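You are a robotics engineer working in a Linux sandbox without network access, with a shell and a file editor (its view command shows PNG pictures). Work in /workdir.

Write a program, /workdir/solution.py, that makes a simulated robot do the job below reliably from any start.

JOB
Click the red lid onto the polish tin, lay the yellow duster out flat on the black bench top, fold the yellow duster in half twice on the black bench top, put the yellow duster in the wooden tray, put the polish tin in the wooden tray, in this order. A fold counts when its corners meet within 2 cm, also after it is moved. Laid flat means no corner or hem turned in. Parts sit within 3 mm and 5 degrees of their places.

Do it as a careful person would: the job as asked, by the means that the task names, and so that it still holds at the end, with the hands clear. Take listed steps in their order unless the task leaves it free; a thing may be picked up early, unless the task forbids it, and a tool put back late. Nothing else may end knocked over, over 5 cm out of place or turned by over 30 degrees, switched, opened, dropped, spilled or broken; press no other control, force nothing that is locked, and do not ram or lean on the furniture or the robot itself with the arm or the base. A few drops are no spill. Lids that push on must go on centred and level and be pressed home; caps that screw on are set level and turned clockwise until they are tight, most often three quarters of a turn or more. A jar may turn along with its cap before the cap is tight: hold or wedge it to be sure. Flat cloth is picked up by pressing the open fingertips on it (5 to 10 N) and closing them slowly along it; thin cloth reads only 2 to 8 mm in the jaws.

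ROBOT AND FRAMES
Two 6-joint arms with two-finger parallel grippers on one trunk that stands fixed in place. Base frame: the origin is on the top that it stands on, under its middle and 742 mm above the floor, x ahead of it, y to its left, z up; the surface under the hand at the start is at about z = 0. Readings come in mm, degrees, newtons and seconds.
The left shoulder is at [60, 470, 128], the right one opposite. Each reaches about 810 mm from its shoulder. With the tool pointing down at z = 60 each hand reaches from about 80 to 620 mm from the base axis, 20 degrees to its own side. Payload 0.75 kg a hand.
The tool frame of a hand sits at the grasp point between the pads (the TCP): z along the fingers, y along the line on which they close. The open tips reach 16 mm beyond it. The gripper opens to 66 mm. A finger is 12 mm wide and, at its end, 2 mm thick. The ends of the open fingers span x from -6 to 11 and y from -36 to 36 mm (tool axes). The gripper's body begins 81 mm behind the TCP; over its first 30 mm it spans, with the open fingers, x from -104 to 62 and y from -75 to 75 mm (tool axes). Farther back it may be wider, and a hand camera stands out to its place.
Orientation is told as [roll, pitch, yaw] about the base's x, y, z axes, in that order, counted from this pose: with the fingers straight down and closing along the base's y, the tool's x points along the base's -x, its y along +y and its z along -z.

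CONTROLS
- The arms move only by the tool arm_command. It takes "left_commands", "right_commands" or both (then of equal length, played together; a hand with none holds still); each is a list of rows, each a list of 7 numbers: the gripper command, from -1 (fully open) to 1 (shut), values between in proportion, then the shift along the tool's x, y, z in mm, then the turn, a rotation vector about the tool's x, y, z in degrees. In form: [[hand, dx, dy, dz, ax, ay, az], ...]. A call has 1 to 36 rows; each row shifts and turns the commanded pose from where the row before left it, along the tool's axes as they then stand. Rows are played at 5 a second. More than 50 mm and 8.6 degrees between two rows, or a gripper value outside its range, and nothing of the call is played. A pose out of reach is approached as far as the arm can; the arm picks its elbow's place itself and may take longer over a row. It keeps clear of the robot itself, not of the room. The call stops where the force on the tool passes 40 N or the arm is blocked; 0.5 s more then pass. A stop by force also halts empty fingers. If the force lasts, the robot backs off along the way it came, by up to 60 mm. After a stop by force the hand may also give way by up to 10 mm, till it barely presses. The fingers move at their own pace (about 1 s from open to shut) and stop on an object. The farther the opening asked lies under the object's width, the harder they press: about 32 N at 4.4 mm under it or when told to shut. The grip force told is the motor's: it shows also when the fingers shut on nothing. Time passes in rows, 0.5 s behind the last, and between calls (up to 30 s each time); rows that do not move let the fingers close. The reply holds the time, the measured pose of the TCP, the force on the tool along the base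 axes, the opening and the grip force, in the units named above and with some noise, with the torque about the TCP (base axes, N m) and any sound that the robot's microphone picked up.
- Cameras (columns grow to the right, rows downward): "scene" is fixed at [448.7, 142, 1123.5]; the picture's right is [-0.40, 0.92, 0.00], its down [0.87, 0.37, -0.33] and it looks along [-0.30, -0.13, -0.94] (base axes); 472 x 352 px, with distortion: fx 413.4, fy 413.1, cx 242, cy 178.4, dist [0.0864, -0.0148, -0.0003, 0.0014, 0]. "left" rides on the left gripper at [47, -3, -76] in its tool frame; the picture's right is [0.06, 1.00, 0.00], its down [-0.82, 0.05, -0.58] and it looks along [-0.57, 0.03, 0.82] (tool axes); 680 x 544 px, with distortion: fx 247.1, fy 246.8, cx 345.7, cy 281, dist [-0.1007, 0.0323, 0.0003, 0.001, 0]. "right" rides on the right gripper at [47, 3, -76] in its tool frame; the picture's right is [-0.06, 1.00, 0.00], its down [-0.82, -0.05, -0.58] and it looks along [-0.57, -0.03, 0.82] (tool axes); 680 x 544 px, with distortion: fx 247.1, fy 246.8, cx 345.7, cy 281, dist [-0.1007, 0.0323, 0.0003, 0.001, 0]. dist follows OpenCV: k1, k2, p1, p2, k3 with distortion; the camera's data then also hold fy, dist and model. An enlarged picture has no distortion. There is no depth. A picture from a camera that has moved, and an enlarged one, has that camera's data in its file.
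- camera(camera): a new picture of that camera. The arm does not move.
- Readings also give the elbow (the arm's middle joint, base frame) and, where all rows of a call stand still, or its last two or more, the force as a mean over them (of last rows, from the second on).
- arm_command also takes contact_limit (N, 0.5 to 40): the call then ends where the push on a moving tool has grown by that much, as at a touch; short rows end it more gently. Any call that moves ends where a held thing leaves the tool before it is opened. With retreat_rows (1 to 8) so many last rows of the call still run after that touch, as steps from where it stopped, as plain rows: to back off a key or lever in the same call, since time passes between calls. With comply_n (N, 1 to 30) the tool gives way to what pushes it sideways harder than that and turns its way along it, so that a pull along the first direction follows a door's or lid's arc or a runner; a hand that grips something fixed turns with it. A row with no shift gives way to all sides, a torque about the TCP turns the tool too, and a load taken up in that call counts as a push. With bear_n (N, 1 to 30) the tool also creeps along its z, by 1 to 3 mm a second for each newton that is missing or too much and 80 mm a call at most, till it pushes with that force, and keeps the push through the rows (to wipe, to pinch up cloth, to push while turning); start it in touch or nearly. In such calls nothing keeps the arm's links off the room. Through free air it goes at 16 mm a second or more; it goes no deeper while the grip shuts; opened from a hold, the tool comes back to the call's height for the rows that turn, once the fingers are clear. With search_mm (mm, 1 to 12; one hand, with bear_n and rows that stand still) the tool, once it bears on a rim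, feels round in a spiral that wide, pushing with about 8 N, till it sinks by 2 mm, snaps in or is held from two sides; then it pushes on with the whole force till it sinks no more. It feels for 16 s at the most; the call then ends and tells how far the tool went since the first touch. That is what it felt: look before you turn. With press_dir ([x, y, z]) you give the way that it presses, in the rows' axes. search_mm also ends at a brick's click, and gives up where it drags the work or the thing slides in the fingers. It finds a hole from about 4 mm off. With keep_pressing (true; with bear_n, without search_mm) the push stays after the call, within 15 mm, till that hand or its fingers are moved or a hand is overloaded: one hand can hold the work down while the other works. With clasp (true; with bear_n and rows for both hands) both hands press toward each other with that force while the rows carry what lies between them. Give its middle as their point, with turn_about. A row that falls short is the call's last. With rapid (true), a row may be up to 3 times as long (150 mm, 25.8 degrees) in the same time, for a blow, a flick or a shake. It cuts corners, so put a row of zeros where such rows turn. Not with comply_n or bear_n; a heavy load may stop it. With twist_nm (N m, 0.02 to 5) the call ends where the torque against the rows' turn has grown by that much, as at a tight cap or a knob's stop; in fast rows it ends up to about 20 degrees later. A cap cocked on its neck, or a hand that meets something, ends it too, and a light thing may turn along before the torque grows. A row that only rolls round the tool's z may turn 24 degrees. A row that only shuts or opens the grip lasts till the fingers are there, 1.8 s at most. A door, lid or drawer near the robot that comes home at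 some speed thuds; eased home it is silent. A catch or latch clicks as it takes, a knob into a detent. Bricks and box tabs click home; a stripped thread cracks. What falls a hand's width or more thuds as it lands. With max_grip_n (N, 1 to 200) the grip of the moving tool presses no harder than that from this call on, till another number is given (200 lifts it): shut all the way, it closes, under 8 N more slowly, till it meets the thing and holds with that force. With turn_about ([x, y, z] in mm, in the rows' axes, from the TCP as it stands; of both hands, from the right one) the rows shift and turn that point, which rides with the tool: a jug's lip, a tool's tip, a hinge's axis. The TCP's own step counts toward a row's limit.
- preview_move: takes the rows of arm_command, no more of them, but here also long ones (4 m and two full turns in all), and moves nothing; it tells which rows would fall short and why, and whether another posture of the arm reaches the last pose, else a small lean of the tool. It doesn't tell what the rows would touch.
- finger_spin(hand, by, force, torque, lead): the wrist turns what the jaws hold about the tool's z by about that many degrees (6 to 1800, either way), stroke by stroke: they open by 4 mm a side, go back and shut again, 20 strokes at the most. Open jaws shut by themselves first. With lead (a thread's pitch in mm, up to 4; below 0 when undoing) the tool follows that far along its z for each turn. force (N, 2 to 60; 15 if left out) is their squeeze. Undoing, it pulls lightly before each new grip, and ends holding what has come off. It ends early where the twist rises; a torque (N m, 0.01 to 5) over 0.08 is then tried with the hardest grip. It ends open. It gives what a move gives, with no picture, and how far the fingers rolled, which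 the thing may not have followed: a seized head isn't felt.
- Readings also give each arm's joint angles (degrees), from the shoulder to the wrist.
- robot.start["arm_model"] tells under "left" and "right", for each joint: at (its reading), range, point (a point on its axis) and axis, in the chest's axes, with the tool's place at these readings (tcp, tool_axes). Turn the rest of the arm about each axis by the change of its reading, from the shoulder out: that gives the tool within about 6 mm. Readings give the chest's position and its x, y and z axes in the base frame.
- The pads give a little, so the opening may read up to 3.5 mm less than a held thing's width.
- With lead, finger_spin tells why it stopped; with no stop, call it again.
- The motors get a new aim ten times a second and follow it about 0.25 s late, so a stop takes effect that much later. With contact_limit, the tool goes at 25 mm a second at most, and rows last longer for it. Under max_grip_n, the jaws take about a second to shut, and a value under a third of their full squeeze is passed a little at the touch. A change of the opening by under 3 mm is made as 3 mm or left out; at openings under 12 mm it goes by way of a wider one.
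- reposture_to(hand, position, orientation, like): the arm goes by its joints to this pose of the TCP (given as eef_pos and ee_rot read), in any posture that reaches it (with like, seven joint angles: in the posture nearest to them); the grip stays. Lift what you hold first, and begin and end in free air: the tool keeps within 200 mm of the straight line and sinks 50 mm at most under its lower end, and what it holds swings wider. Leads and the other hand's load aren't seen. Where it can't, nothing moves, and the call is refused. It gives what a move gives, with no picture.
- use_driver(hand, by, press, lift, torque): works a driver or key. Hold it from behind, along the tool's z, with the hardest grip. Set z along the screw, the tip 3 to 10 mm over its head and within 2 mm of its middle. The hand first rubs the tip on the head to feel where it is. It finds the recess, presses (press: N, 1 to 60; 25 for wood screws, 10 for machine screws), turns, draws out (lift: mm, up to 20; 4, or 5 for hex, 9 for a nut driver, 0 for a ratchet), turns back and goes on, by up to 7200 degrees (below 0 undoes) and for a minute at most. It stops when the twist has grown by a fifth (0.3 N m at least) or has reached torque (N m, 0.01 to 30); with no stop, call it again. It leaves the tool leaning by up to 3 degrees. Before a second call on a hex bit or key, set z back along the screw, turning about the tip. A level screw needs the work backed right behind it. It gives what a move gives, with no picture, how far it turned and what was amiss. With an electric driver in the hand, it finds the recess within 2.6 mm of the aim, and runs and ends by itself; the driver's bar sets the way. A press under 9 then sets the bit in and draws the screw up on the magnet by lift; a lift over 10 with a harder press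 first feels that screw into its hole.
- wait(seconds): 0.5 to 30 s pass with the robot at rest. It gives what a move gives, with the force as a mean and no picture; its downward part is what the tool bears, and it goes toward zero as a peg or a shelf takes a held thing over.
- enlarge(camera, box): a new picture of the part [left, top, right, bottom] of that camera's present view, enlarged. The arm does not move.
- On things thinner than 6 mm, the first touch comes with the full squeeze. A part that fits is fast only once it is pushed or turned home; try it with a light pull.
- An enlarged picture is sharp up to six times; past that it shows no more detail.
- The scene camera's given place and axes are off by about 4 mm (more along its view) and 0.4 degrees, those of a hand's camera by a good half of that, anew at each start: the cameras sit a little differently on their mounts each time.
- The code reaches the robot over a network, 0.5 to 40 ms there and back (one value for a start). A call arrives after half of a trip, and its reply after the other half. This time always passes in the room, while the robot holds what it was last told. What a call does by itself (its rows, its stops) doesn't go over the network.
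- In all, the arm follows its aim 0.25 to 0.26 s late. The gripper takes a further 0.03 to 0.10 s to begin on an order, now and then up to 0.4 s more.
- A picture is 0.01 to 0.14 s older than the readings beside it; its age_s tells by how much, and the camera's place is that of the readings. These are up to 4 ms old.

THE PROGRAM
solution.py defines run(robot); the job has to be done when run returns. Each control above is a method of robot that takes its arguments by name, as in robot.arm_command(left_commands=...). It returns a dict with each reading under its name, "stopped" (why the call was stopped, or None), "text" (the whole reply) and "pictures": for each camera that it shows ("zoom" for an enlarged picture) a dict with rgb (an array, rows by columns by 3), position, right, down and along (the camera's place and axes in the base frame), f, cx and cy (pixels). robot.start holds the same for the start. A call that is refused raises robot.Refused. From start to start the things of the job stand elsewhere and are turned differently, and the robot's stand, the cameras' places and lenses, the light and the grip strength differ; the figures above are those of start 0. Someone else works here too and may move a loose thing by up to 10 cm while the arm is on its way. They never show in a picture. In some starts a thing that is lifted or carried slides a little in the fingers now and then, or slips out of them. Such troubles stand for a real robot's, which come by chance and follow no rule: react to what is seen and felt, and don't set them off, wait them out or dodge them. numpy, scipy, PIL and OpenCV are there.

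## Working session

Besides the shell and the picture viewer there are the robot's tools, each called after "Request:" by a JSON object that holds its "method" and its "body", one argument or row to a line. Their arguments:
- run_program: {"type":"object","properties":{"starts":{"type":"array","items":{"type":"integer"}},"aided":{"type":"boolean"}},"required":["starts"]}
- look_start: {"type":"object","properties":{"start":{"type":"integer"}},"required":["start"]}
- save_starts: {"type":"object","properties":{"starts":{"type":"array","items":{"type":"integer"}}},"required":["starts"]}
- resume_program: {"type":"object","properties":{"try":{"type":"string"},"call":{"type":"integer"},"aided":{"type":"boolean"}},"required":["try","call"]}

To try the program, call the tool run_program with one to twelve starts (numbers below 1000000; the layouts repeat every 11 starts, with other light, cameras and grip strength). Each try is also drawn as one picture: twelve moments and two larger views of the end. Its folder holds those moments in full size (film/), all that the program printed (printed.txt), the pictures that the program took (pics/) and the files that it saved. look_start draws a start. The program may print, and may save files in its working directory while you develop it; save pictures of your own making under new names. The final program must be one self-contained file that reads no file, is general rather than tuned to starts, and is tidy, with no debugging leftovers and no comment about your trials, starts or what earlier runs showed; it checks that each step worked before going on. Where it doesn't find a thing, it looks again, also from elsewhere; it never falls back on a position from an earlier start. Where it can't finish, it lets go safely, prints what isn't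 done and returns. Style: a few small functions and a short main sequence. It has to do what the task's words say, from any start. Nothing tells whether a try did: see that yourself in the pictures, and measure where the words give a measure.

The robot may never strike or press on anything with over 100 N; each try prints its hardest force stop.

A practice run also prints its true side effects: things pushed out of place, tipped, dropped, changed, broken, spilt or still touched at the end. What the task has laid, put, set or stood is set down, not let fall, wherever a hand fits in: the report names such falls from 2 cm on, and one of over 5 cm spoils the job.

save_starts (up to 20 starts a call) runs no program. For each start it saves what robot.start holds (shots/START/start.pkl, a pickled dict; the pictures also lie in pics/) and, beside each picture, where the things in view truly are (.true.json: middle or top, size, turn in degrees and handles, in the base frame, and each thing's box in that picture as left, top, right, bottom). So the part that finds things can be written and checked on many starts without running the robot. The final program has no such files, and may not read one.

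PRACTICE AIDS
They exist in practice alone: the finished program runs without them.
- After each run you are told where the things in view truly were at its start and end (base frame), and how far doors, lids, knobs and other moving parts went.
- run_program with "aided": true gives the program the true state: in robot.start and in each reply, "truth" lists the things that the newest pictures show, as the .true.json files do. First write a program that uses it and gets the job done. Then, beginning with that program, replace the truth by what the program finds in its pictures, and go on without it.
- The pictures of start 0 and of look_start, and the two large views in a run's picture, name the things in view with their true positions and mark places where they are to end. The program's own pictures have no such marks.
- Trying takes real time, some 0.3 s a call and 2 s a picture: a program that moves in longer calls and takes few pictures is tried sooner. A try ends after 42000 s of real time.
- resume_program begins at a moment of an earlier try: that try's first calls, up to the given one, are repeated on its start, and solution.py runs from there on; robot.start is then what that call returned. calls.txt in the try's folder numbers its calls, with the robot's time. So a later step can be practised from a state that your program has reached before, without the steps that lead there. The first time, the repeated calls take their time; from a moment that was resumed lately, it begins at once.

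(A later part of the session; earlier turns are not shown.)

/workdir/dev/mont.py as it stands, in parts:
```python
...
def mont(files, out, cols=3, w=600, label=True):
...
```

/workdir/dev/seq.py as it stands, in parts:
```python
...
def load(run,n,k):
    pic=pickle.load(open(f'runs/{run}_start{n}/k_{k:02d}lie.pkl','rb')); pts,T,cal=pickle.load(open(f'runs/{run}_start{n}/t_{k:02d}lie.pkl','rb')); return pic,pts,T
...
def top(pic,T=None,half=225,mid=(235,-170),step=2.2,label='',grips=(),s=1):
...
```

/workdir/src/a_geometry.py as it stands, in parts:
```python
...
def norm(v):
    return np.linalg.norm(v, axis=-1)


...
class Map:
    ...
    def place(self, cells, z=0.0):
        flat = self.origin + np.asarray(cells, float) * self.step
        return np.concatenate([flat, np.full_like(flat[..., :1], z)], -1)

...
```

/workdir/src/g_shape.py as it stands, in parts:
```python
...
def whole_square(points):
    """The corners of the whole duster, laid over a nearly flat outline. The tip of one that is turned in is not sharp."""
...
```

```bash
cd /workdir && cat src/f_tin.py; cat dev/devlib.py; cat dev/cached.py | cut -c1-200 | head -30; cat build.sh
```

```text
# ---------------------------------------------------------------- the tin

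def facing(hand, point):
    return aim(outward(hand, point))


def sight(rig, hand, thing, place=None):
    """Hover over a round thing till the hand's camera has it right below. The middle of its top."""
    for _ in range(6):
        if place is None:
            park(rig)
            place = search(rig, lambda picture: find_round(picture, thing), thing.name)[0]
        hover = at(place, thing.top + 60), facing(hand, place), WIDEST
        if norm(rig.pose(hand)[0] - hover[0]) > 90 or norm((rig.pose(hand)[0] - place)[:2]) > 20:
            rise(rig)
            rig.swing({hand: (at(place, 130), *hover[1:])})
        rig.move({hand: [hover]}, pace=25, ease=True, rest=2)
        found = find_round(rig.look(hand), thing, 0.1, 0.6)
        if found and norm(found[0] - place) < 15:
            return found[0]
        place = found and found[0]
    raise Trouble(f"the {thing.name} cannot be made out from above")


def holds_round(rig, hand):
    return 50 < rig.width(hand) < 61


def take(rig, hand, thing, height, place=None):
    """Close the fingers round a thing, their tips at this height. The middle of its top."""
    for _ in range(4):
        place = sight(rig, hand, thing, place)
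        above, down = [tipped(at(place, z), facing(hand, place)) for z in (thing.top + 8, height)]
        rig.move({hand: [above]}, pace=20, ease=True)
        rig.settle({hand: above}, 1.5, 5)
        rig.move({hand: [down]}, pace=8)
        if rig.settle({hand: down}, 2.5, 2):
            rig.grip([hand], 0)
            if holds_round(rig, hand):
                return place
            rig.grip([hand], WIDEST)
    raise Trouble(f"the {thing.name} cannot be grasped")


def carry(rig, hand, goal):
    """Lift what the hand holds to the height of a pose, and take it over there. True if it is still held."""
    point, rot = rig.pose(hand)
    rig.move({hand: [(at(point, goal[0][2]), rot)]}, pace=15)
    if holds_round(rig, hand):
        rig.move({hand: [goal]}, pace=30, rest=2)
    return holds_round(rig, hand)


def set_down(rig, hand, spot, height):
    """Carry what the hand holds with the fingertips at `height`, lower them to a spot and let go."""
    if carry(rig, hand, tipped(at(spot, height), aim(0))):
        rig.move({hand: [tipped(spot, aim(0))]}, pace=8, ease=True)
        rig.grip([hand], WIDEST)


def lid_in_hand(rig, hand, picture, held):
    """The middle of the held lid's top in the tool's axes, starting from a guess."""
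    point, rot = rig.pose(hand)
    top = (point + rot @ held)[2]
    found = find_round(picture, LID._replace(low=top - 11.5, top=top), least=0.5)
    if found is None:
        return held
    return rot.T @ (picture["position"] + (found[0] - picture["position"]) * HELD_LID_RADIUS / found[1] - point)


def seat_lid(rig, hand, tin, held):
    """Lower the held lid onto the tin. True if it went over the neck rather than landing on the rim."""
    rot = facing(hand, tin)
    high, over, entering, down = [(at(tin, top) - rot @ held, rot) for top in (64, 53, 46.5, 41.5)]
    rig.move({hand: [high, over]}, pace=18)
    rig.settle({hand: over}, 0.9, 8)
    rig.move({hand: [entering]}, pace=3)
    rig.move({hand: [down]}, pace=3)
    return holds_round(rig, hand) and rig.pose(hand)[0][2] < down[0][2] + 2.1


def lay_lid_aside(rig, hand, tin):
    """Put the held lid on the bench beside the tin."""
    set_down(rig, hand, at(tin + 110 * unit(at(vec(260, 300 * side(hand), 0) - tin, 0)), 2), 55)


def put_lid_on(rig, hand, miss):
    """Take the lid and set it on the tin; where that fails, try again so far off the middle. True if it sits there."""
    tin = sight(rig, hand, TIN)
    lid = take(rig, hand, LID, 3.0)
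    point, rot = rig.pose(hand)
    held = rot.T @ (lid - point) * vec(1, 0, 1)
    offsets = [0 * miss, miss, -miss]
    carry(rig, hand, tipped(at(tin + 90 * unit(at(lid - tin, 0)), 14), facing(hand, tin)))
    for _ in range(6):
        if not offsets or not carry(rig, hand, tipped(at(tin + 56 * heading(outward(hand, tin)), 62), facing(hand, tin))):
            break
        picture = rig.look(hand)
        found = find_round(picture, TIN)
        expected, tin = tin, (found or search(rig, lambda view: find_round(view, TIN), TIN.name))[0]
        if found and norm(tin - expected) < 8 and seat_lid(rig, hand, tin + offsets.pop(0), lid_in_hand(rig, hand, picture, held)):
            rig.grip([hand], WIDEST)
            return True
    if holds_round(rig, hand):
        lay_lid_aside(rig, hand, tin)
    return False


def clicked(rig):
    return "snap" in rig.heard or "click" in rig.heard


def press_lid(rig, hand):
    """Press on the middle of the lid with the shut fingers, unless it sits askew. True if it clicked."""
    lid = sight(rig, hand, CLOSED_TIN, at(rig.pose(hand)[0], CLOSED_TIN.top))
    over = *tipped(lid + 6 * Z, facing(hand, lid)), 0.0
    rig.move({hand: [(*raised(over, 15), 0.0)]}, pace=10, rest=2)
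    rig.settle({hand: over}, 2)
    for force in (5, 14, 22, 30):
        rig.grip([hand], 0, 5, bear_n=force)
        if clicked(rig) or fingertips(rig.pose(hand))[2] > lid[2] + 5.5:
            break
    rig.lift([hand], 60)
    return clicked(rig)


def close_tin(rig):
    hand, rig.heard = rig.near, ""
    for attempt in range(6):
        if put_lid_on(rig, hand, 1.6 * heading(67 * attempt)):
            if press_lid(rig, hand) or press_lid(rig, hand):
                return
            lay_lid_aside(rig, hand, take(rig, hand, LOOSE_LID, 35.0, at(rig.pose(hand)[0], LOOSE_LID.top)))
    raise Trouble("the lid has not clicked")


def find_tin(rig):
    park(rig)
    return search(rig, lambda picture: find_round(picture, CLOSED_TIN), CLOSED_TIN.name)[0]


def move_tin(rig, hand, place, goal, lift):
    """Stand the closed tin at a goal, lifting it by so much on the way."""
    take(rig, hand, CLOSED_TIN, 16.0, place)
    set_down(rig, hand, goal + 15 * Z, 16 + lift)


def clear_bench(rig):
    """Stand the tin out of the duster's way."""
    for _ in range(5):
        tin = find_tin(rig)
        if tin[1] * side(rig.near) > 490:
            return
        move_tin(rig, rig.near, tin, vec(280, 540 * side(rig.near), 0), 12)
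    raise Trouble("the tin is still in the duster's way")


import pickle, time, os, json, glob
np.set_printoptions(precision=1, suppress=True, linewidth=200)
T0 = time.time(); N = [0]
def log(*a):
    with open('log.txt', 'a') as f: print(*a, file=f)
def start_no(): return int(os.getcwd().split('start')[-1].split('_')[0])
def run_no(): return int(os.getcwd().split('/')[-1][:3]) if 'runs' in os.getcwd() else 0
def now(rig): return f"t={rig.reading['time_s']:.0f}"
def truth(rig, name):
    return ([x for x in rig.reading.get('truth', []) if x['name'] == name and ('centre' in x or 'bench' in name)] + [None])[0]
def true_corners(rig):
    d = truth(rig, 'yellow duster'); return None if d is None else np.array(d['own_corners'])
def dust(rig, tag=''):
    d = truth(rig, 'yellow duster')
    if d is None: return log('   duster', tag)
    C = np.array(d['own_corners']); D = norm(C[:, None] - C); pairs = min(max(D[0, 1], D[2, 3]), max(D[0, 3], D[1, 2]))
    log('   duster', tag, np.int32(C).tolist(), 'open', d['lies_open'], 'top', d['top_z'], f'pairs {pairs:.0f} all {D.max():.0f} xy {norm(C[:, None, :2] - C[:, :2]).max():.0f}')
def show(rig, tag, hands=HANDS):
    for h in hands:
        p, R = rig.pose(h)
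        log(f"   {tag} {now(rig)} {h} tip={fingertips((p, R))} z={np.round(R[:,2],2).tolist()} F={rig.reading[h+'_ft_force']} w={rig.width(h)} q={rig.joints(h)} {rig.reading['stopped'] or ''}")
def keep(name, pic):
    pickle.dump(pic, open(f'k_{name}.pkl', 'wb')); cv2.imwrite(f'k_{name}.png', pic['rgb'][..., ::-1]); return pic
def hooked(name, owner=None):
    def wrapper(f):
        if owner: old = getattr(owner, name); setattr(owner, name, lambda *a, **k: f(old, *a, **k))
        else: old = globals()[name]; globals()[name] = lambda *a, **k: f(old, *a, **k)
    return wrapper
def told(name):
    @hooked(name)
    def _(old, rig, *a, **k):
        log(f'> {name} {now(rig)}', *[x if not isinstance(x, np.ndarray) or x.size < 4 else '.' for x in a if not isinstance(x, (dict, list, Tray))]); out = old(rig, *a, **k)
        if isinstance(out, (bool, np.bool_)): log(f'< {name} {out}')
        return out
@hooked('look_at', Rig)
def _(old, rig, *a): rig.last = old(rig, *a); return rig.last
@hooked('send', Rig)
def _(old, rig, rows, **k):
    ok = old(rig, rows, **k)
    if not ok: log('   STOP', now(rig), rig.reading['stopped'], {h: (fingertips(rig.pose(h)), rig.reading[h + '_ft_force']) for h in rows})
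    return ok
@hooked('survey')
def _(old, rig, *a):
    points = old(rig, *a); N[0] += 1; keep(f'{N[0]:02d}lie', rig.last); q = corners(points)
    if 'truth' in rig.reading: rig.look('scene')
    dust(rig, f"LIE {N[0]} {now(rig)} cover={cover(points):.3f} sides={sides(q)} frame={sides(frame(points))[:2]}")
    pickle.dump((points, truth(rig, 'yellow duster'), rig.calibration.values), open(f't_{N[0]:02d}lie.pkl', 'wb')); return points
@hooked('pinch_up')
def _(old, rig, poses, pinch, *a):
    out = old(rig, poses, pinch, *a)
    log(f'   pinch {now(rig)} {tuple(pinch)} {out}', *[f"{h} at {fingertips(p)[:2]} closing {bearing(p[1][:, 1]):.0f} lean {np.degrees(np.arccos(-p[1][2, 2])):.0f} w={rig.width(h)}" for h, p in poses.items()]); return out
@hooked('calibrate')
def _(old, rig):
    old(rig); pickle.dump((None, rig.calibration.values), open('cal.pkl', 'wb'))
def begin(robot):
    rig = Rig(robot); rig.near, rig.far = HANDS if start_no() % 11 == 7 else HANDS[::-1]; calibrate(rig); return rig
@hooked('calibrate')
def _(old, rig):
    f = [x for x in sorted(glob.glob(f'/workdir/runs/*_start{start_no()}/cal.pkl')) if int(x.split('/')[3][:3]) >= 7]
    if f: rig.calibration = Calibration(pickle.load(open(f[-1], 'rb'))[1])
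    else: old(rig); pickle.dump((None, rig.calibration.values), open('cal.pkl', 'wb'))
#!/bin/bash
cd /workdir; cat src/[a-y]_*.py dev/devlib.py "$@" > solution.py; python3 -m py_compile solution.py
```

```bash
cd /workdir && cat dev/seq.py; for s in 108 203 105; do echo == $s; python3 dev/seq.py runs/054_start$s 2>/dev/null | cut -c1-1500; done | head -60
```

```text
import sys,glob,pickle,re
sys.path.insert(0,'dev'); from mont import mont
exec(''.join(open(f).read() for f in sorted(glob.glob('src/[a-h]_*.py'))))
def load(run,n,k):
    pic=pickle.load(open(f'runs/{run}_start{n}/k_{k:02d}lie.pkl','rb')); pts,T,cal=pickle.load(open(f'runs/{run}_start{n}/t_{k:02d}lie.pkl','rb')); return pic,pts,T
def pinches(run,n,k):
    s=open(f'runs/{run}_start{n}/log.txt').read(); m=re.search(rf'LIE {k} .*?\n(.*?)(duster LIE|$)',s,re.S)
    return [(float(a),float(b),float(c),float(w)) for a,b,c,w in re.findall(r'at \[ *([-\d.]+) +([-\d.]+) *\] closing ([-\d]+) lean \d+ w=([\d.]+)',m.group(1))] if m else []
def top(pic,T=None,half=225,mid=(235,-170),step=2.2,label='',grips=(),s=1):
    C=None if T is None else np.array(T['own_corners'])
    M=Map((mid[0],mid[1]*s),half,step); im=M.draw(pic,pic['rgb'],z=3)[0][...,::-1].copy()
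    if C is not None:
        for c in C:
            p=on_level(pic,project(pic,c),3)[0]; cv2.circle(im,tuple(np.int32(M.cell(p))),int(8/step)+1,(0,255,0) if c[2]<6 else (255,0,0),1)
    for x,y,c,w in grips: cv2.line(im,*[tuple(np.int32(M.cell(vec(x,y,0)+d*heading(c)))) for d in (-20,20)],(0,0,255) if w>0.6 else (255,0,255),2)
    im=im.transpose(1,0,2)[::-1,::-1].copy()   # x up, y left
    cv2.putText(im,label,(3,14),0,0.45,(255,255,255),1); return im
if __name__=='__main__':
    run=sys.argv[1]; ims=[]; lo,hi=int(sys.argv[2]),int(sys.argv[3]); cols=min(hi-lo+1,10); w=min(2000//cols,450)
    for n in sys.argv[4:]:
        for k in range(lo,hi+1):
            try: pic,pts,T=load(run,n,k); ims.append(top(pic,T,step=450/w,label=f'{n}:{k} {cover(pts):.2f}',grips=pinches(run,n,k),s=-1 if int(n)%11==7 else 1))
            except FileNotFoundError: ims.append(np.zeros((w,w,3),np.uint8))
    mont(ims,'v/a.png',cols,w)
== 108
== 203
== 105
```

```bash
cd /workdir && for s in 108 203 105 117; do echo == $s; grep -h "LIE\|flaws\|> sheet\|> tug\|> draw\|> fetch\|> fold\|> unfold" runs/054_start$s/log.txt | sed -e 's/   duster LIE/L/' -e 's/sides=.*open/open/' -e 's/ pairs.*//' -e 's/ worth.*//' | cut -c1-110 | awk '{printf "%s%s", ($1=="L"?"\n":" | "), $0}' | cut -c1-260; echo; done
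```

```text
== 108

L 1 t=50 cover=0.152 open 0.2 top 60.0
L 2 t=50 cover=0.147 open 0.2 top 60.0 | > fetch t=50 . 15
L 3 t=63 cover=0.162 open 0.21 top 51.0
L 4 t=63 cover=0.157 open 0.21 top 51.0 | > fetch t=63 . 11
L 5 t=94 cover=0.179 open 0.22 top 61.0 | > draw_out t=94 . [240. -10.   0.] Pinch(opening=48, force=11, slant=0, thinnest=1.65, layers=(0, inf), gap=0)
L 6 t=123 cover=0.240 open 0.28 top 51.0 | > draw_out t=123 . [ 360. -410.    0.] Pinch(opening=48, force=11, slant=0, thinnest=1.65, layers=(0, inf), ga
L 7 t=157 cover=0.445 open 0.48 top 44.0 | > sheet -x twist -41 length 298
L 8 t=171 cover=0.469 open 0.51 top 34.0 | > sheet +x twist -13 length 304
L 9 t=209 cover=0.457 open 0.5 top 29.0 | > tug t=209 right pull at [ 180.2 -221.4] way [-104.5    0. ] lean 0;
L 10 t=222 cover=0.526 open 0.55 top 27.0 | > sheet -x twist -43 length 228
L 11 t=262 cover=0.785 open 0.82 top 32.0 | > tug t=262 left pull at [169.1  -9.8] way [-100.     6.2] lean 12; right pull at [ 116.1 -234.5] way [-44.5  
L 12 t=280 cover=0.865 open 0.88 top 21.0 | > sheet *x twist -2 length 306
L 13 t=311 cover=0.751 open 0.81 top 15.0 | > tug t=311 left pull at [211.4 -52.9] way [-142.4   18.5] lean 12; right pull at [ 170.4 -336.1] way [-97.2  
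L 14 t=329 cover=0.950 open 0.97 top 13.0 |    flaws [(377, -282, 14, True), (325, 26, 8, True), (15, -24, 48, False), (67, -334, 2, True)] | > sheet *x twist -100 length 253
L 15 t=368 cover=0.564 open 0.72 top 29.0 | > tug t=368 left pull at [178.4 -30.2] way [-108.1    3.1] lean 12; right pull at [ 172.1 -240.7] way [-98.7  
L 16 t=386 cover=0.847 open 0.86 top 26.0 | > sheet -x twist -87 length 311
L 17 t=417 cover=0.831 open 0.84 top 26.0 | > sheet -x twist -88 length 304 | > sheet -x twist -2 length 244 | > sheet -x twist 2 length 197
L 18 t=456 cover=0.834 open 0.87 top 25.0 | > sheet *x twist -1 length 311
L 19 t=488 cover=0.765 open 0.83 top 13.0 | > tug t=488 left pull at [161.1 -30.8] way [-91.5   3. ] lean 12; right pull at [ 170.5 -301.3] way [-96.2  -3
L 20 t=506 cover=0.958 open 0.97 top 13.0 |    flaws [(389, -25, 14, True), (75, -18, -1, True), (67, -332, 22, True), (381, -339, 10, True)] | > tug t=506 right pull at [  82.  -301.5] way [-12.1 -30.2] lean 0; left pull at [376.5 -47.6] way [12.3 18.4]
L 21 t=522 cover=0.945 open 0.96 top 14.0 |    flaws [(388, -336, 14, True), (384, -22, 5, True), (70, -26, 8, True), (74, -340, 15, True)] | > tug t=522 right stroke at [ 121.9 -292.1] way [-23.  -23.6] lean 0;
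L 22 t=536 cover=0.952 open 0.96 top 11.0 |    flaws [(371, -354, 14, True), (368, -40, 6, True), (54, -43, 7, True), (57, -357, 14, True)] | > sheet *x twist -91 length 311
L 23 t=569 cover=0.754 open 0.81 top 10.0 | > tug t=569 left pull at [193.5 -25.6] way [-124.8    4. ] lean 12; right pull at [ 164.1 -311.2] way [-90.3  
L 24 t=587 cover=0.977 open 1.0 top 10.0 |    flaws [(379, -305, 8, True), (363, 7, 10, True), (50, -7, 16, True), (65, -321, 6, True)] | > tug t=587 left pull at [ 69.3 -17.1] way [-25.1   8.2] lean 24;
L 25 t=603 cover=0.976 open 0.98 top 11.0 |    flaws [(376, -301, 8, True), (359, 11, 10, True), (45, -5, 18, False), (62, -319, 6, True)] | > tug t=603 left stroke at [ 87.7 -59.4] way [-24.6  22. ] lean 42;
L 26 t=618 cover=0.970 open 0.98 top 11.0 |    flaws [(377, -302, 9, True), (358, 11, 10, True), (45, -6, 22, False), (63, -320, 6, True)] | > tug t=618 left stroke at [ 87.6 -60.6] way [-24.6  21.9] lean 42;
L 27 t=633 cover=0.965 open 0.98 top 12.0 |    flaws [(377, -302, 10, True), (359, 10, 10, True), (45, -7, 23, False), (63, -320, 7, True)] | > sheet *x twist -3 length 310
L 28 t=666 cover=0.760 open 0.83 top 15.0 | > tug t=666 left pull at [181.6 -44.8] way [-112.3   12.9] lean 12; right pull at [ 164.9 -333.2] way [-91.8  
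L 29 t=684 cover=0.976 open 0.99 top 11.0 |    flaws [(376, -327, 9, True), (371, -14, 6, True), (57, -18, 16, False), (62, -332, 6, True)] | > tug t=684 left stroke at [ 98.8 -73.2] way [-23.7  23. ] lean 36;
L 30 t=700 cover=0.968 open 0.98 top 12.0 |    flaws [(376, -329, 9, True), (373, -15, 6, True), (59, -18, 23, False), (62, -332, 5, True)] | > tug t=700 left stroke at [100.3 -73.5] way [-23.6  23.1] lean 36;
L 31 t=715 cover=0.969 open 0.98 top 12.0 |    flaws [(356, 0, 5, True), (42, 2, 20, False), (40, -311, 6, True), (354, -313, 10, True)] | > tug t=715 left stroke at [ 81.1 -53.5] way [-23.2  23.5] lean 42;
L 32 t=728 cover=0.962 open 0.97 top 12.0 |    flaws [(356, 0, 6, True), (42, 2, 24, False), (41, -311, 6, True), (355, -313, 11, True)] | > sheet *x twist 0 length 311
L 33 t=761 cover=0.774 open 0.82 top 11.0 | > tug t=761 left pull at [179.7 -50.2] way [-110.3   19.9] lean 12; right pull at [ 162.3 -340.4] way [-88.8  
L 34 t=779 cover=0.977 open 0.99 top 11.0 |    flaws [(377, -318, 9, True), (364, -4, 7, True), (51, -18, 16, True), (64, -331, 5, True)] | > tug t=779 left pull at [ 70.3 -27.9] way [-25.1   8.5] lean 24;
L 35 t=792 cover=0.977 open 0.99 top 11.0 |    flaws [(374, -315, 9, True), (361, -1, 6, True), (47, -14, 16, True), (60, -328, 5, True)] | > tug t=792 left stroke at [ 88.7 -69.1] way [-24.3  22.4] lean 42;
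L 36 t=808 cover=0.965 open 0.98 top 12.0 |    flaws [(374, -316, 10, True), (362, -2, 7, True), (48, -15, 24, False), (61, -328, 5, True)] | > tug t=808 left stroke at [ 90.2 -69.9] way [-24.2  22.4] lean 42;
L 37 t=823 cover=0.955 open 0.98 top 12.0 |    flaws [(344, -295, 10, True), (337, 18, 8, True), (23, 10, 33, False), (30, -303, 5, True)] | > sheet *x twist -2 length 311
L 38 t=855 cover=0.787 open 0.85 top 12.0 | > tug t=855 left pull at [175.7 -43.7] way [-105.9   12. ] lean 12; right pull at [ 160.6 -332.8] way [-87.1  
L 39 t=873 cover=0.978 open 0.99 top 12.0 |    flaws [(377, -318, 8, True), (364, -4, 10, True), (50, -18, 17, False), (63, -331, 4, True)] | > tug t=873 left stroke at [ 92.2 -73. ] way [-24.3  22.3] lean 42;
L 40 t=889 cover=0.969 open 0.98 top 12.0 |    flaws [(354, -308, 8, True), (350, 5, 10, True), (37, 1, 22, False), (41, -312, 5, True)] | > tug t=889 left stroke at [ 76.8 -54.4] way [-23.6  23. ] lean 42;
L 41 t=904 cover=0.956 open 0.97 top 15.0 |    flaws [(356, -309, 10, True), (352, 4, 11, True), (38, 1, 30, False), (42, -312, 5, True)] | > sheet *x twist -90 length 260
L 42 t=943 cover=0.745 open 0.81 top 13.0 | > tug t=943 left pull at [175.1  14.1] way [-105.6    4.8] lean 12; right pull at [ 224.2 -282. ] way [-152.9 
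L 43 t=961 cover=0.963 open 0.98 top 9.0 |    flaws [(379, -38, 8, True), (73, 31, 2, True), (3, -275, 47, False), (310, -344, 9, True)] | > sheet *x twist -76 length 311
L 44 t=1001 cover=0.798 open 0.85 top 12.0 | > tug t=1001 left pull at [164.3 -41.7] way [-93.4   3.1] lean 12; right pull at [ 155.4 -321.7] way [-82.4  -
L 45 t=1019 cover=0.981 open 0.97 top 16.0 |    flaws [(382, -21, 3, True), (68, -17, 13, False), (64, -331, 2, True), (378, -335, 28, False)] | > tug t=1019 left stroke at [109.8 -72.4] way [-23.   23.7] lean 30; right stroke at [ 336.6 -282. ] way [ 23.
L 46 t=1035 cover=0.897 open 0.91 top 13.0 |    flaws [(362, -2, 20, True), (48, 19, 14, True), (26, -293, 19, True), (339, -316, 21, False)] | > sheet *x twist -83 length 298

== 203

L 1 t=38 cover=0.206 open 0.21 top 68.0
L 2 t=38 cover=0.200 open 0.21 top 68.0 | > fetch t=38 . 15
L 3 t=68 cover=0.281 open 0.3 top 61.0 | > draw_out t=68 . [240. -10.   0.] Pinch(opening=48, force=11, slant=0, thinnest=1.65, layers=(0, inf), gap=0)
L 4 t=101 cover=0.340 open 0.36 top 41.0 | > tug t=101 right pull at [ 152.1 -193.8] way [-76.5   0. ] lean 0;
L 5 t=116 cover=0.357 open 0.37 top 36.0 | > sheet -x twist -44 length 235
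L 6 t=155 cover=0.361 open 0.38 top 43.0 | > sheet +x twist -39 length 225
L 7 t=193 cover=0.319 open 0.34 top 41.0 | > draw_out t=193 . [ 366.  -138.4    0. ] Pinch(opening=48, force=11, slant=0, thinnest=1.65, layers=(0, inf),
L 8 t=227 cover=0.468 open 0.46 top 36.0 | > sheet +x twist -97 length 245
L 9 t=259 cover=0.583 open 0.6 top 42.0 | > sheet -x twist 10 length 155
L 10 t=303 cover=0.745 open 0.75 top 30.0 | > sheet -x twist -88 length 242
L 11 t=344 cover=0.920 open 0.92 top 27.0 |    flaws [(428, 0, 1, True), (116, 40, 60, False), (76, -271, 16, True), (387, -311, 13, True)] | > tug t=344 left pull at [168.1  -1.2] way [-103.3    9.3] lean 18; right pull at [  95.1 -251.8] way [-20.7  
L 12 t=361 cover=0.962 open 0.96 top 26.0 |    flaws [(375, -256, 14, True), (344, 55, 4, True), (32, 24, 28, True), (63, -287, 10, True)] | > tug t=361 right pull at [ 356.3 -242.6] way [ 17.5 -13.1] lean 0; left pull at [60.3 12.3] way [-37.5  11.4]
L 13 t=376 cover=0.973 open 0.97 top 16.0 |    flaws [(383, -263, 3, True), (351, 48, 3, True), (39, 17, 26, True), (70, -294, 10, True)] | > tug t=376 left stroke at [ 85.3 -33.6] way [-25.6  20.9] lean 36;
L 14 t=391 cover=0.963 open 0.96 top 16.0 |    flaws [(345, -242, 5, True), (324, 70, 5, True), (11, 49, 29, True), (32, -263, 7, True)] | > tug t=391 left pull at [37.1 36.5] way [-36.9  14.2] lean 48;
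L 15 t=405 cover=0.962 open 0.96 top 16.0 |    flaws [(345, -242, 5, True), (324, 71, 4, True), (11, 49, 30, True), (32, -263, 8, True)] | > sheet *x twist -4 length 311
L 16 t=436 cover=0.843 open 0.86 top 9.0 | > tug t=436 left pull at [182.9 -36.8] way [-117.5    7.7] lean 18; right pull at [ 157.7 -328.2] way [-83.4  
L 17 t=454 cover=0.997 open 0.99 top 8.0 |    flaws [(380, -302, 9, True), (349, 10, 7, True), (36, -20, 22, False), (67, -332, 3, True)] | > sheet *x twist -6 length 311
L 18 t=485 cover=0.848 open 0.87 top 8.0 | > tug t=485 left pull at [183.  -33.9] way [-115.4    8.9] lean 12; right pull at [ 158.8 -328.8] way [-85.3  
L 19 t=502 cover=0.999 open 1.0 top 8.0 |    flaws [(378, -304, 9, True), (353, 8, 7, True), (40, -16, 22, False), (65, -329, 1, True)] | > tug t=502 left stroke at [ 83.5 -70.5] way [-25.1  21.4] lean 48;
L 20 t=517 cover=1.000 open 1.0 top 7.0 |    flaws [(377, -303, 9, True), (352, 9, 7, True), (39, -15, 22, False), (64, -328, 1, True)] | > tug t=517 left stroke at [ 82.1 -69.4] way [-25.1  21.4] lean 48;
L 21 t=532 cover=1.001 open 1.0 top 7.0 |    flaws [(377, -303, 8, True), (352, 9, 7, True), (39, -15, 22, False), (64, -328, 1, True)] | > tug t=532 left stroke at [ 82.2 -69.3] way [-25.1  21.4] lean 48;
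L 22 t=547 cover=1.001 open 1.0 top 7.0 |    flaws [(377, -303, 9, True), (352, 9, 7, True), (39, -15, 22, False), (64, -328, 1, True)] | > sheet *x twist -5 length 311
L 23 t=579 cover=0.849 open 0.86 top 8.0 | > tug t=579 left pull at [187.8 -26.6] way [-120.7    4.2] lean 12; right pull at [ 156.9 -324.1] way [-82.8  
L 24 t=597 cover=1.001 open 1.0 top 8.0 |    flaws [(377, -304, 10, True), (353, 8, 8, True), (40, -15, 22, False), (64, -328, 1, True)] | > tug t=597 left stroke at [ 82.8 -69.5] way [-25.1  21.5] lean 48;
L 25 t=612 cover=1.002 open 1.0 top 8.0 |    flaws [(377, -304, 10, True), (353, 8, 8, True), (40, -15, 22, False), (64, -328, 1, True)] | > tug t=612 left stroke at [ 83.2 -69.8] way [-25.1  21.5] lean 48;
L 26 t=627 cover=1.001 open 1.0 top 8.0 |    flaws [(374, -301, 10, True), (350, 11, 7, True), (37, -12, 21, False), (60, -325, 2, True)] | > tug t=627 left stroke at [ 79.7 -66.6] way [-25.   21.5] lean 48;
L 27 t=642 cover=1.002 open 1.0 top 8.0 |    flaws [(371, -300, 10, True), (348, 13, 8, True), (34, -9, 22, False), (57, -323, 1, True)] | > sheet *x twist -4 length 311
L 28 t=674 cover=0.863 open 0.89 top 7.0 | > tug t=674 left pull at [180.  -32.6] way [-112.3    9.5] lean 12; right pull at [ 154.  -328.9] way [-80.9  
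L 29 t=692 cover=1.002 open 1.0 top 8.0 |    flaws [(376, -303, 9, True), (353, 10, 8, True), (39, -13, 22, False), (63, -326, 1, True)] | > tug t=692 left stroke at [ 82.2 -67.4] way [-25.   21.5] lean 48;
L 30 t=707 cover=1.002 open 1.0 top 8.0 |    flaws [(365, -294, 9, True), (342, 18, 8, True), (29, -4, 22, False), (52, -317, 0, True)] | > tug t=707 left stroke at [ 71.6 -58.7] way [-25.   21.6] lean 48;
L 31 t=722 cover=0.998 open 1.0 top 8.0 |    flaws [(365, -294, 9, True), (342, 18, 8, True), (29, -4, 24, False), (52, -318, 0, True)] | > tug t=722 left stroke at [ 72.1 -59.3] way [-25.   21.5] lean 48;
L 32 t=737 cover=1.002 open 1.0 top 8.0 |    flaws [(365, -294, 9, True), (342, 18, 8, True), (29, -4, 22, False), (52, -317, 0, True)] | > sheet *x twist -4 length 311
L 33 t=768 cover=0.855 open 0.86 top 7.0 | > tug t=768 left pull at [182.1 -37.6] way [-114.8   14.7] lean 12; right pull at [ 158.7 -335.4] way [-84.6  
L 34 t=786 cover=1.004 open 1.0 top 8.0 |    flaws [(376, -301, 8, True), (350, 11, 7, True), (37, -13, 22, False), (63, -326, 1, True)] | > tug t=786 left stroke at [ 80.8 -67.8] way [-25.1  21.4] lean 48;
L 35 t=801 cover=0.998 open 1.0 top 11.0 |    flaws [(353, -289, 8, True), (338, 23, 7, True), (24, 8, 24, False), (39, -304, 0, True)] | > tug t=801 left stroke at [ 66.4 -45.5] way [-24.4  22.2] lean 42;
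L 36 t=816 cover=0.995 open 0.99 top 10.0 |    flaws [(353, -290, 9, True), (338, 23, 8, True), (25, 8, 27, False), (39, -305, 0, True)] | > tug t=816 left stroke at [ 66.8 -45.6] way [-24.4  22.2] lean 42;
L 37 t=831 cover=0.982 open 0.98 top 12.0 |    flaws [(353, -291, 9, True), (341, 22, 9, True), (27, 10, 30, False), (39, -303, 1, True)] | > sheet *x twist -2 length 311
L 38 t=862 cover=0.841 open 0.86 top 8.0 | > tug t=862 left pull at [189.4 -36.9] way [-122.5   13. ] lean 12; right pull at [ 163.6 -333.1] way [-89.8  
L 39 t=879 cover=1.001 open 1.0 top 8.0 |    flaws [(378, -311, 8, True), (360, 2, 8, True), (47, -16, 22, False), (65, -329, 1, True)] | > tug t=879 left stroke at [ 89.3 -69.8] way [-24.6  22. ] lean 42;
L 40 t=894 cover=0.992 open 0.99 top 8.0 |    flaws [(378, -312, 9, True), (362, 1, 9, True), (48, -14, 25, False), (64, -328, 0, True)] | > tug t=894 left stroke at [ 91.2 -69.1] way [-24.5  22.1] lean 42;
L 41 t=910 cover=0.997 open 1.0 top 8.0 |    flaws [(358, -294, 8, True), (343, 18, 9, True), (30, 4, 22, False), (45, -309, 0, True)] | > tug t=910 left stroke at [ 72.  -50.1] way [-24.4  22.2] lean 42;
L 42 t=924 cover=0.990 open 0.99 top 11.0 |    flaws [(358, -295, 9, True), (344, 18, 9, True), (30, 4, 28, False), (45, -309, 0, True)] | > sheet *x twist -3 length 311
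L 43 t=955 cover=0.862 open 0.89 top 7.0 | > tug t=955 left pull at [173.3 -40.8] way [-106.1   18.4] lean 12; right pull at [ 154.9 -338.5] way [-81.7  
L 44 t=972 cover=1.000 open 1.0 top 9.0 |    flaws [(379, -305, 9, True), (357, 7, 8, True), (44, -14, 23, False), (66, -327, 0, True)] | > tug t=972 left stroke at [ 87.3 -67.4] way [-24.9  21.7] lean 42;
L 45 t=987 cover=0.992 open 0.99 top 8.0 |    flaws [(379, -306, 9, True), (359, 6, 9, True), (45, -13, 25, False), (65, -326, 0, True)] | > tug t=987 left stroke at [ 88.3 -67. ] way [-24.8  21.8] lean 42;
L 46 t=1003 cover=0.988 open 0.99 top 9.0 |    flaws [(379, -306, 9, True), (359, 6, 9, True), (45, -13, 28, False), (65, -326, 0, True)] | > tug t=1003 left stroke at [ 88.9 -67.4] way [-24.8  21.8] lean 42;
L 47 t=1018 cover=0.989 open 0.98 top 13.0 |    flaws [(351, -286, 10, True), (337, 27, 9, True), (23, 13, 23, True), (37, -300, -1, True)] | > fold_once t=1018 . 0
L 48 t=1054 cover=0.505 open 0.51 top 13.0 | > fold_again t=1054 . 0
L 49 t=1087 cover=0.255 open 0.26 top 26.0
L 50 t=1131 cover=0.260 open 0.27 top 28.0 | > unfold t=1131
L 51 t=1131 cover=0.261 open 0.27 top 28.0 | > sheet +x twist 1 length 165
L 52 t=1169 cover=0.248 open 0.26 top 27.0 | > sheet +x twist 12 length 155
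L 53 t=1202 cover=0.231 open 0.24 top 32.0 | > sheet +x twist 2 length 157

== 105

L 1 t=59 cover=0.167 open 0.18 top 77.0
L 2 t=59 cover=0.162 open 0.18 top 77.0 | > fetch t=59 . 15
L 3 t=86 cover=0.378 open 0.4 top 52.0 | > sheet +x twist 30 length 211
L 4 t=126 cover=0.653 open 0.66 top 29.0 | > sheet -x twist 98 length 303
L 5 t=171 cover=0.720 open 0.74 top 31.0 | > sheet +x twist -32 length 311
L 6 t=203 cover=0.901 open 0.9 top 31.0 |    flaws [(391, -32, 12, True), (77, -14, 15, True), (59, -328, 14, True), (373, -346, 19, True)] | > tug t=203 left pull at [104.1 -22.8] way [-26.3   7.3] lean 6; right pull at [ 348.7 -328.9] way [ 23.5 -15.
L 7 t=219 cover=0.897 open 0.9 top 24.0 |    flaws [(386, -17, 24, False), (72, -9, 3, True), (64, -323, 17, True), (378, -331, 13, True)] | > sheet *x twist -82 length 311
L 8 t=251 cover=0.763 open 0.8 top 11.0 | > tug t=251 left pull at [182.9 -35.3] way [-113.9    8. ] lean 12; right pull at [ 168.9 -328.8] way [-95.5  
L 9 t=269 cover=1.006 open 1.0 top 9.0 |    flaws [(387, -20, 4, True), (73, -15, 3, True), (68, -329, -1, True), (382, -334, 9, True)] | > fold_once t=269 . 0
L 10 t=299 cover=0.509 open 0.52 top 14.0 | > fold_again t=299 . 0
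L 11 t=332 cover=0.240 open 0.25 top 30.0
L 12 t=368 cover=0.251 open 0.27 top 35.0 | > unfold t=368
L 13 t=368 cover=0.253 open 0.27 top 35.0 | > sheet +x twist 7 length 158
L 14 t=409 cover=0.294 open 0.32 top 33.0
L 15 t=409 cover=0.296 open 0.32 top 33.0 | > draw_out t=409 . [0. 0. 0.] Pinch(opening=48, force=11, slant=0, thinnest=1.65, layers=(0, inf), gap=0) 0
L 16 t=438 cover=0.221 open 0.23 top 45.0 | > draw_out t=438 . [ 360. -410.    0.] Pinch(opening=48, force=11, slant=0, thinnest=1.65, layers=(0, inf), ga
L 17 t=471 cover=0.212 open 0.23 top 48.0 | > tug t=471 right pull at [ 271.2 -265.4] way [-110.    0.] lean 0;
L 18 t=484 cover=0.227 open 0.24 top 48.0 | > sheet +x twist -14 length 135
L 19 t=526 cover=0.194 open 0.21 top 58.0 | > draw_out t=526 . [366.  -93.6   0. ] Pinch(opening=48, force=11, slant=0, thinnest=1.65, layers=(0, inf), ga
L 20 t=559 cover=0.384 open 0.4 top 44.0 | > tug t=559 right pull at [ 141.  -239.7] way [-65.2   0. ] lean 0;
L 21 t=573 cover=0.416 open 0.43 top 30.0 | > sheet -x twist -62 length 320
L 22 t=613 cover=0.600 open 0.62 top 27.0 | > sheet +x twist 38 length 311
L 23 t=637 cover=0.597 open 0.61 top 27.0 | > sheet +x twist 37 length 308
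L 24 t=662 cover=0.591 open 0.6 top 28.0 | > sheet +x twist 38 length 301
L 25 t=686 cover=0.587 open 0.6 top 28.0 | > sheet +x twist 39 length 226
L 26 t=715 cover=0.599 open 0.61 top 28.0 | > sheet +x twist -57 length 283
L 27 t=756 cover=0.808 open 0.82 top 31.0 | > tug t=756 left pull at [129.5 -20.1] way [-62.6   4.3] lean 12; right pull at [  95.7 -305.3] way [-22.5  -4
L 28 t=772 cover=0.934 open 0.93 top 22.0 |    flaws [(379, -16, 40, False), (66, 0, 4, True), (49, -313, 10, True), (362, -330, 26, True)] | > sheet -x twist -0 length 311
L 29 t=800 cover=0.921 open 0.92 top 22.0 |    flaws [(371, -7, 38, False), (58, 6, 17, True), (43, -307, 11, True), (357, -321, 24, True)] | > sheet -x twist 1 length 302 | > sheet -x twist 0 length 240
L 30 t=837 cover=0.786 open 0.79 top 28.0 | > sheet *x twist -1 length 288
L 31 t=870 cover=0.828 open 0.86 top 12.0 | > tug t=870 left pull at [155.7 -22.4] way [-87.1   3. ] lean 12; right pull at [ 158.4 -305.1] way [-85.1  -3
L 32 t=887 cover=0.998 open 0.99 top 12.0 |    flaws [(383, -15, 12, False), (69, -6, 1, True), (60, -320, 9, False), (374, -329, 7, True)] | > tug t=887 right stroke at [ 107.7 -273. ] way [-24.  -22.6] lean 7; left stroke at [339.4 -67.1] way [24.  2
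L 33 t=904 cover=0.988 open 0.98 top 11.0 |    flaws [(383, -15, 12, True), (69, -6, 3, True), (59, -320, 9, True), (373, -329, 6, True)] | > fold_once t=904 . 0
L 34 t=941 cover=0.501 open 0.51 top 13.0 | > fold_again t=941 . 0
L 35 t=978 cover=0.252 open 0.26 top 18.0
L 36 t=1017 cover=0.256 open 0.27 top 17.0
L 37 t=1053 cover=0.249 open 0.26 top 45.0 | > unfold t=1053
L 38 t=1053 cover=0.251 open 0.26 top 45.0 | > sheet +x twist 6 length 151
L 39 t=1090 cover=0.225 open 0.23 top 31.0 | > sheet +x twist -8 length 154
L 40 t=1122 cover=0.177 open 0.19 top 39.0 | > sheet +x twist 10 length 161

== 117

L 1 t=62 cover=0.224 open 0.23 top 64.0
L 2 t=62 cover=0.218 open 0.23 top 64.0 | > fetch t=62 . 15
L 3 t=92 cover=0.268 open 0.27 top 44.0 | > draw_out t=92 . [240.  10.   0.] Pinch(opening=48, force=11, slant=0, thinnest=1.65, layers=(0, inf), gap=0)
L 4 t=125 cover=0.281 open 0.31 top 49.0 | > tug t=125 left pull at [164.4 225.3] way [-88.6   0. ] lean 0;
L 5 t=139 cover=0.337 open 0.36 top 42.0 | > sheet -x twist 54 length 283
L 6 t=181 cover=0.547 open 0.56 top 33.0 | > sheet +x twist -3 length 260
L 7 t=213 cover=0.333 open 0.36 top 55.0 | > sheet -x twist -23 length 283
L 8 t=238 cover=0.337 open 0.37 top 53.0 | > draw_out t=238 . [366.  156.1   0. ] Pinch(opening=51, force=13, slant=0, thinnest=0.7, layers=(0, inf), gap
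L 9 t=267 cover=0.297 open 0.31 top 34.0 | > sheet +x twist 21 length 287
L 10 t=301 cover=0.497 open 0.51 top 30.0 | > sheet -x twist -50 length 311
L 11 t=338 cover=0.931 open 0.92 top 23.0 |    flaws [(408, 315, 3, True), (97, 353, 23, True), (59, 41, 12, True), (370, 3, 21, True)] | > tug t=338 left pull at [112.1 323.4] way [-38.    3.9] lean 0; right pull at [77.6 49.1] way [-6.8 -3.9] lea
L 12 t=355 cover=0.964 open 0.94 top 27.0 |    flaws [(381, 336, 1, True), (67, 341, 12, True), (62, 27, 9, True), (376, 22, 16, True)] | > tug t=355 right pull at [357.9  42.4] way [ 17.5 -16.9] lean 6;
L 13 t=368 cover=0.981 open 0.97 top 17.0 |    flaws [(389, 324, 1, True), (76, 337, 10, True), (63, 23, 8, True), (377, 11, 14, False)] | > tug t=368 right stroke at [334.5  63. ] way [ 22.4 -24.3] lean 12;
L 14 t=384 cover=0.974 open 0.96 top 20.0 |    flaws [(389, 324, 1, True), (75, 338, 11, True), (62, 24, 8, True), (376, 11, 15, False)] | > tug t=384 right stroke at [333.5  63. ] way [ 22.3 -24.3] lean 12;
L 15 t=401 cover=0.974 open 0.96 top 20.0 |    flaws [(389, 324, 1, True), (75, 338, 11, True), (62, 24, 8, True), (376, 11, 14, False)] | > fold_once t=401 . 0
L 16 t=437 cover=0.499 open 0.51 top 16.0 | > fold_again t=437 . 0
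L 17 t=469 cover=0.252 open 0.25 top 23.0
L 18 t=515 cover=0.246 open 0.26 top 35.0 | > unfold t=515
L 19 t=515 cover=0.247 open 0.26 top 35.0 | > sheet +x twist -9 length 161
L 20 t=558 cover=0.193 open 0.21 top 51.0
L 21 t=558 cover=0.192 open 0.21 top 51.0 | > draw_out t=558 . [0. 0. 0.] Pinch(opening=48, force=11, slant=0, thinnest=1.65, layers=(0, inf), gap=0) 0
L 22 t=589 cover=0.257 open 0.27 top 46.0 | > draw_out t=589 . [360. 410.   0.] Pinch(opening=48, force=11, slant=0, thinnest=1.65, layers=(0, inf), gap=0
L 23 t=617 cover=0.401 open 0.41 top 40.0 | > tug t=617 left pull at [166.9 259.1] way [-91.   0.] lean 0;
L 24 t=630 cover=0.426 open 0.44 top 39.0 | > sheet -x twist 46 length 261
L 25 t=673 cover=0.427 open 0.43 top 31.0 | > sheet +x twist 8 length 311
L 26 t=704 cover=0.452 open 0.46 top 29.0 | > sheet -x twist -4 length 258
L 27 t=736 cover=0.415 open 0.42 top 31.0 | > sheet +x twist 6 length 312
L 28 t=767 cover=0.504 open 0.5 top 23.0 | > draw_out t=767 . [366. 182.   0.] Pinch(opening=48, force=11, slant=0, thinnest=1.65, layers=(0, inf), gap=0
L 29 t=795 cover=0.331 open 0.34 top 35.0 | > sheet +x twist 14 length 274
L 30 t=830 cover=0.336 open 0.33 top 43.0 | > draw_out t=830 . [366.  163.2   0. ] Pinch(opening=48, force=11, slant=0, thinnest=1.65, layers=(0, inf), ga
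L 31 t=858 cover=0.339 open 0.35 top 37.0 | > tug t=858 left pull at [238.2 204.3] way [-110.    0.] lean 0;
L 32 t=871 cover=0.352 open 0.36 top 39.0 | > sheet +x twist 29 length 220
L 33 t=906 cover=0.466 open 0.47 top 34.0 | > sheet -x twist -70 length 215
L 34 t=952 cover=0.651 open 0.66 top 43.0 | > sheet +x twist -79 length 305
L 35 t=991 cover=0.827 open 0.83 top 31.0 | > sheet *x twist 84 length 241
L 36 t=1031 cover=0.875 open 0.87 top 28.0 | > tug t=1031 left pull at [156.3 277.3] way [-82.1   7.2] lean 0; right pull at [215.   11.3] way [-151.6   -7
```

```bash
cd /workdir && cat > dev/o42.py <<'E'
import sys; sys.path.insert(0,'dev')
from seq import *
ims=[]
for n,ks in (('203',(12,13,15,17,19,24,39,47)),('108',(22,24,27,29,34,39,43,45))):
    for k in ks:
        pic,pts,T=load('054',n,k); sq=whole_square(pts); c=max(sq,key=flaw) if n=='108' and k>=43 else min(sq,key=lambda c:c.place[0]-c.place[1])
        C=np.array(T['own_corners']); i=norm(C-c.place).argmin(); 
        im=top(pic,T,half=45,mid=(c.place-25*c.out)[:2],step=0.36,label=f'{n}:{k} #{i} z{C[i,2]:.0f} s{c.short:.0f} d{norm((C[i]-c.place)[:2]):.0f}'); ims.append(im)
mont(ims,'v/a.png',8,250)
E
python3 dev/o42.py
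```

```text
(no output)
```

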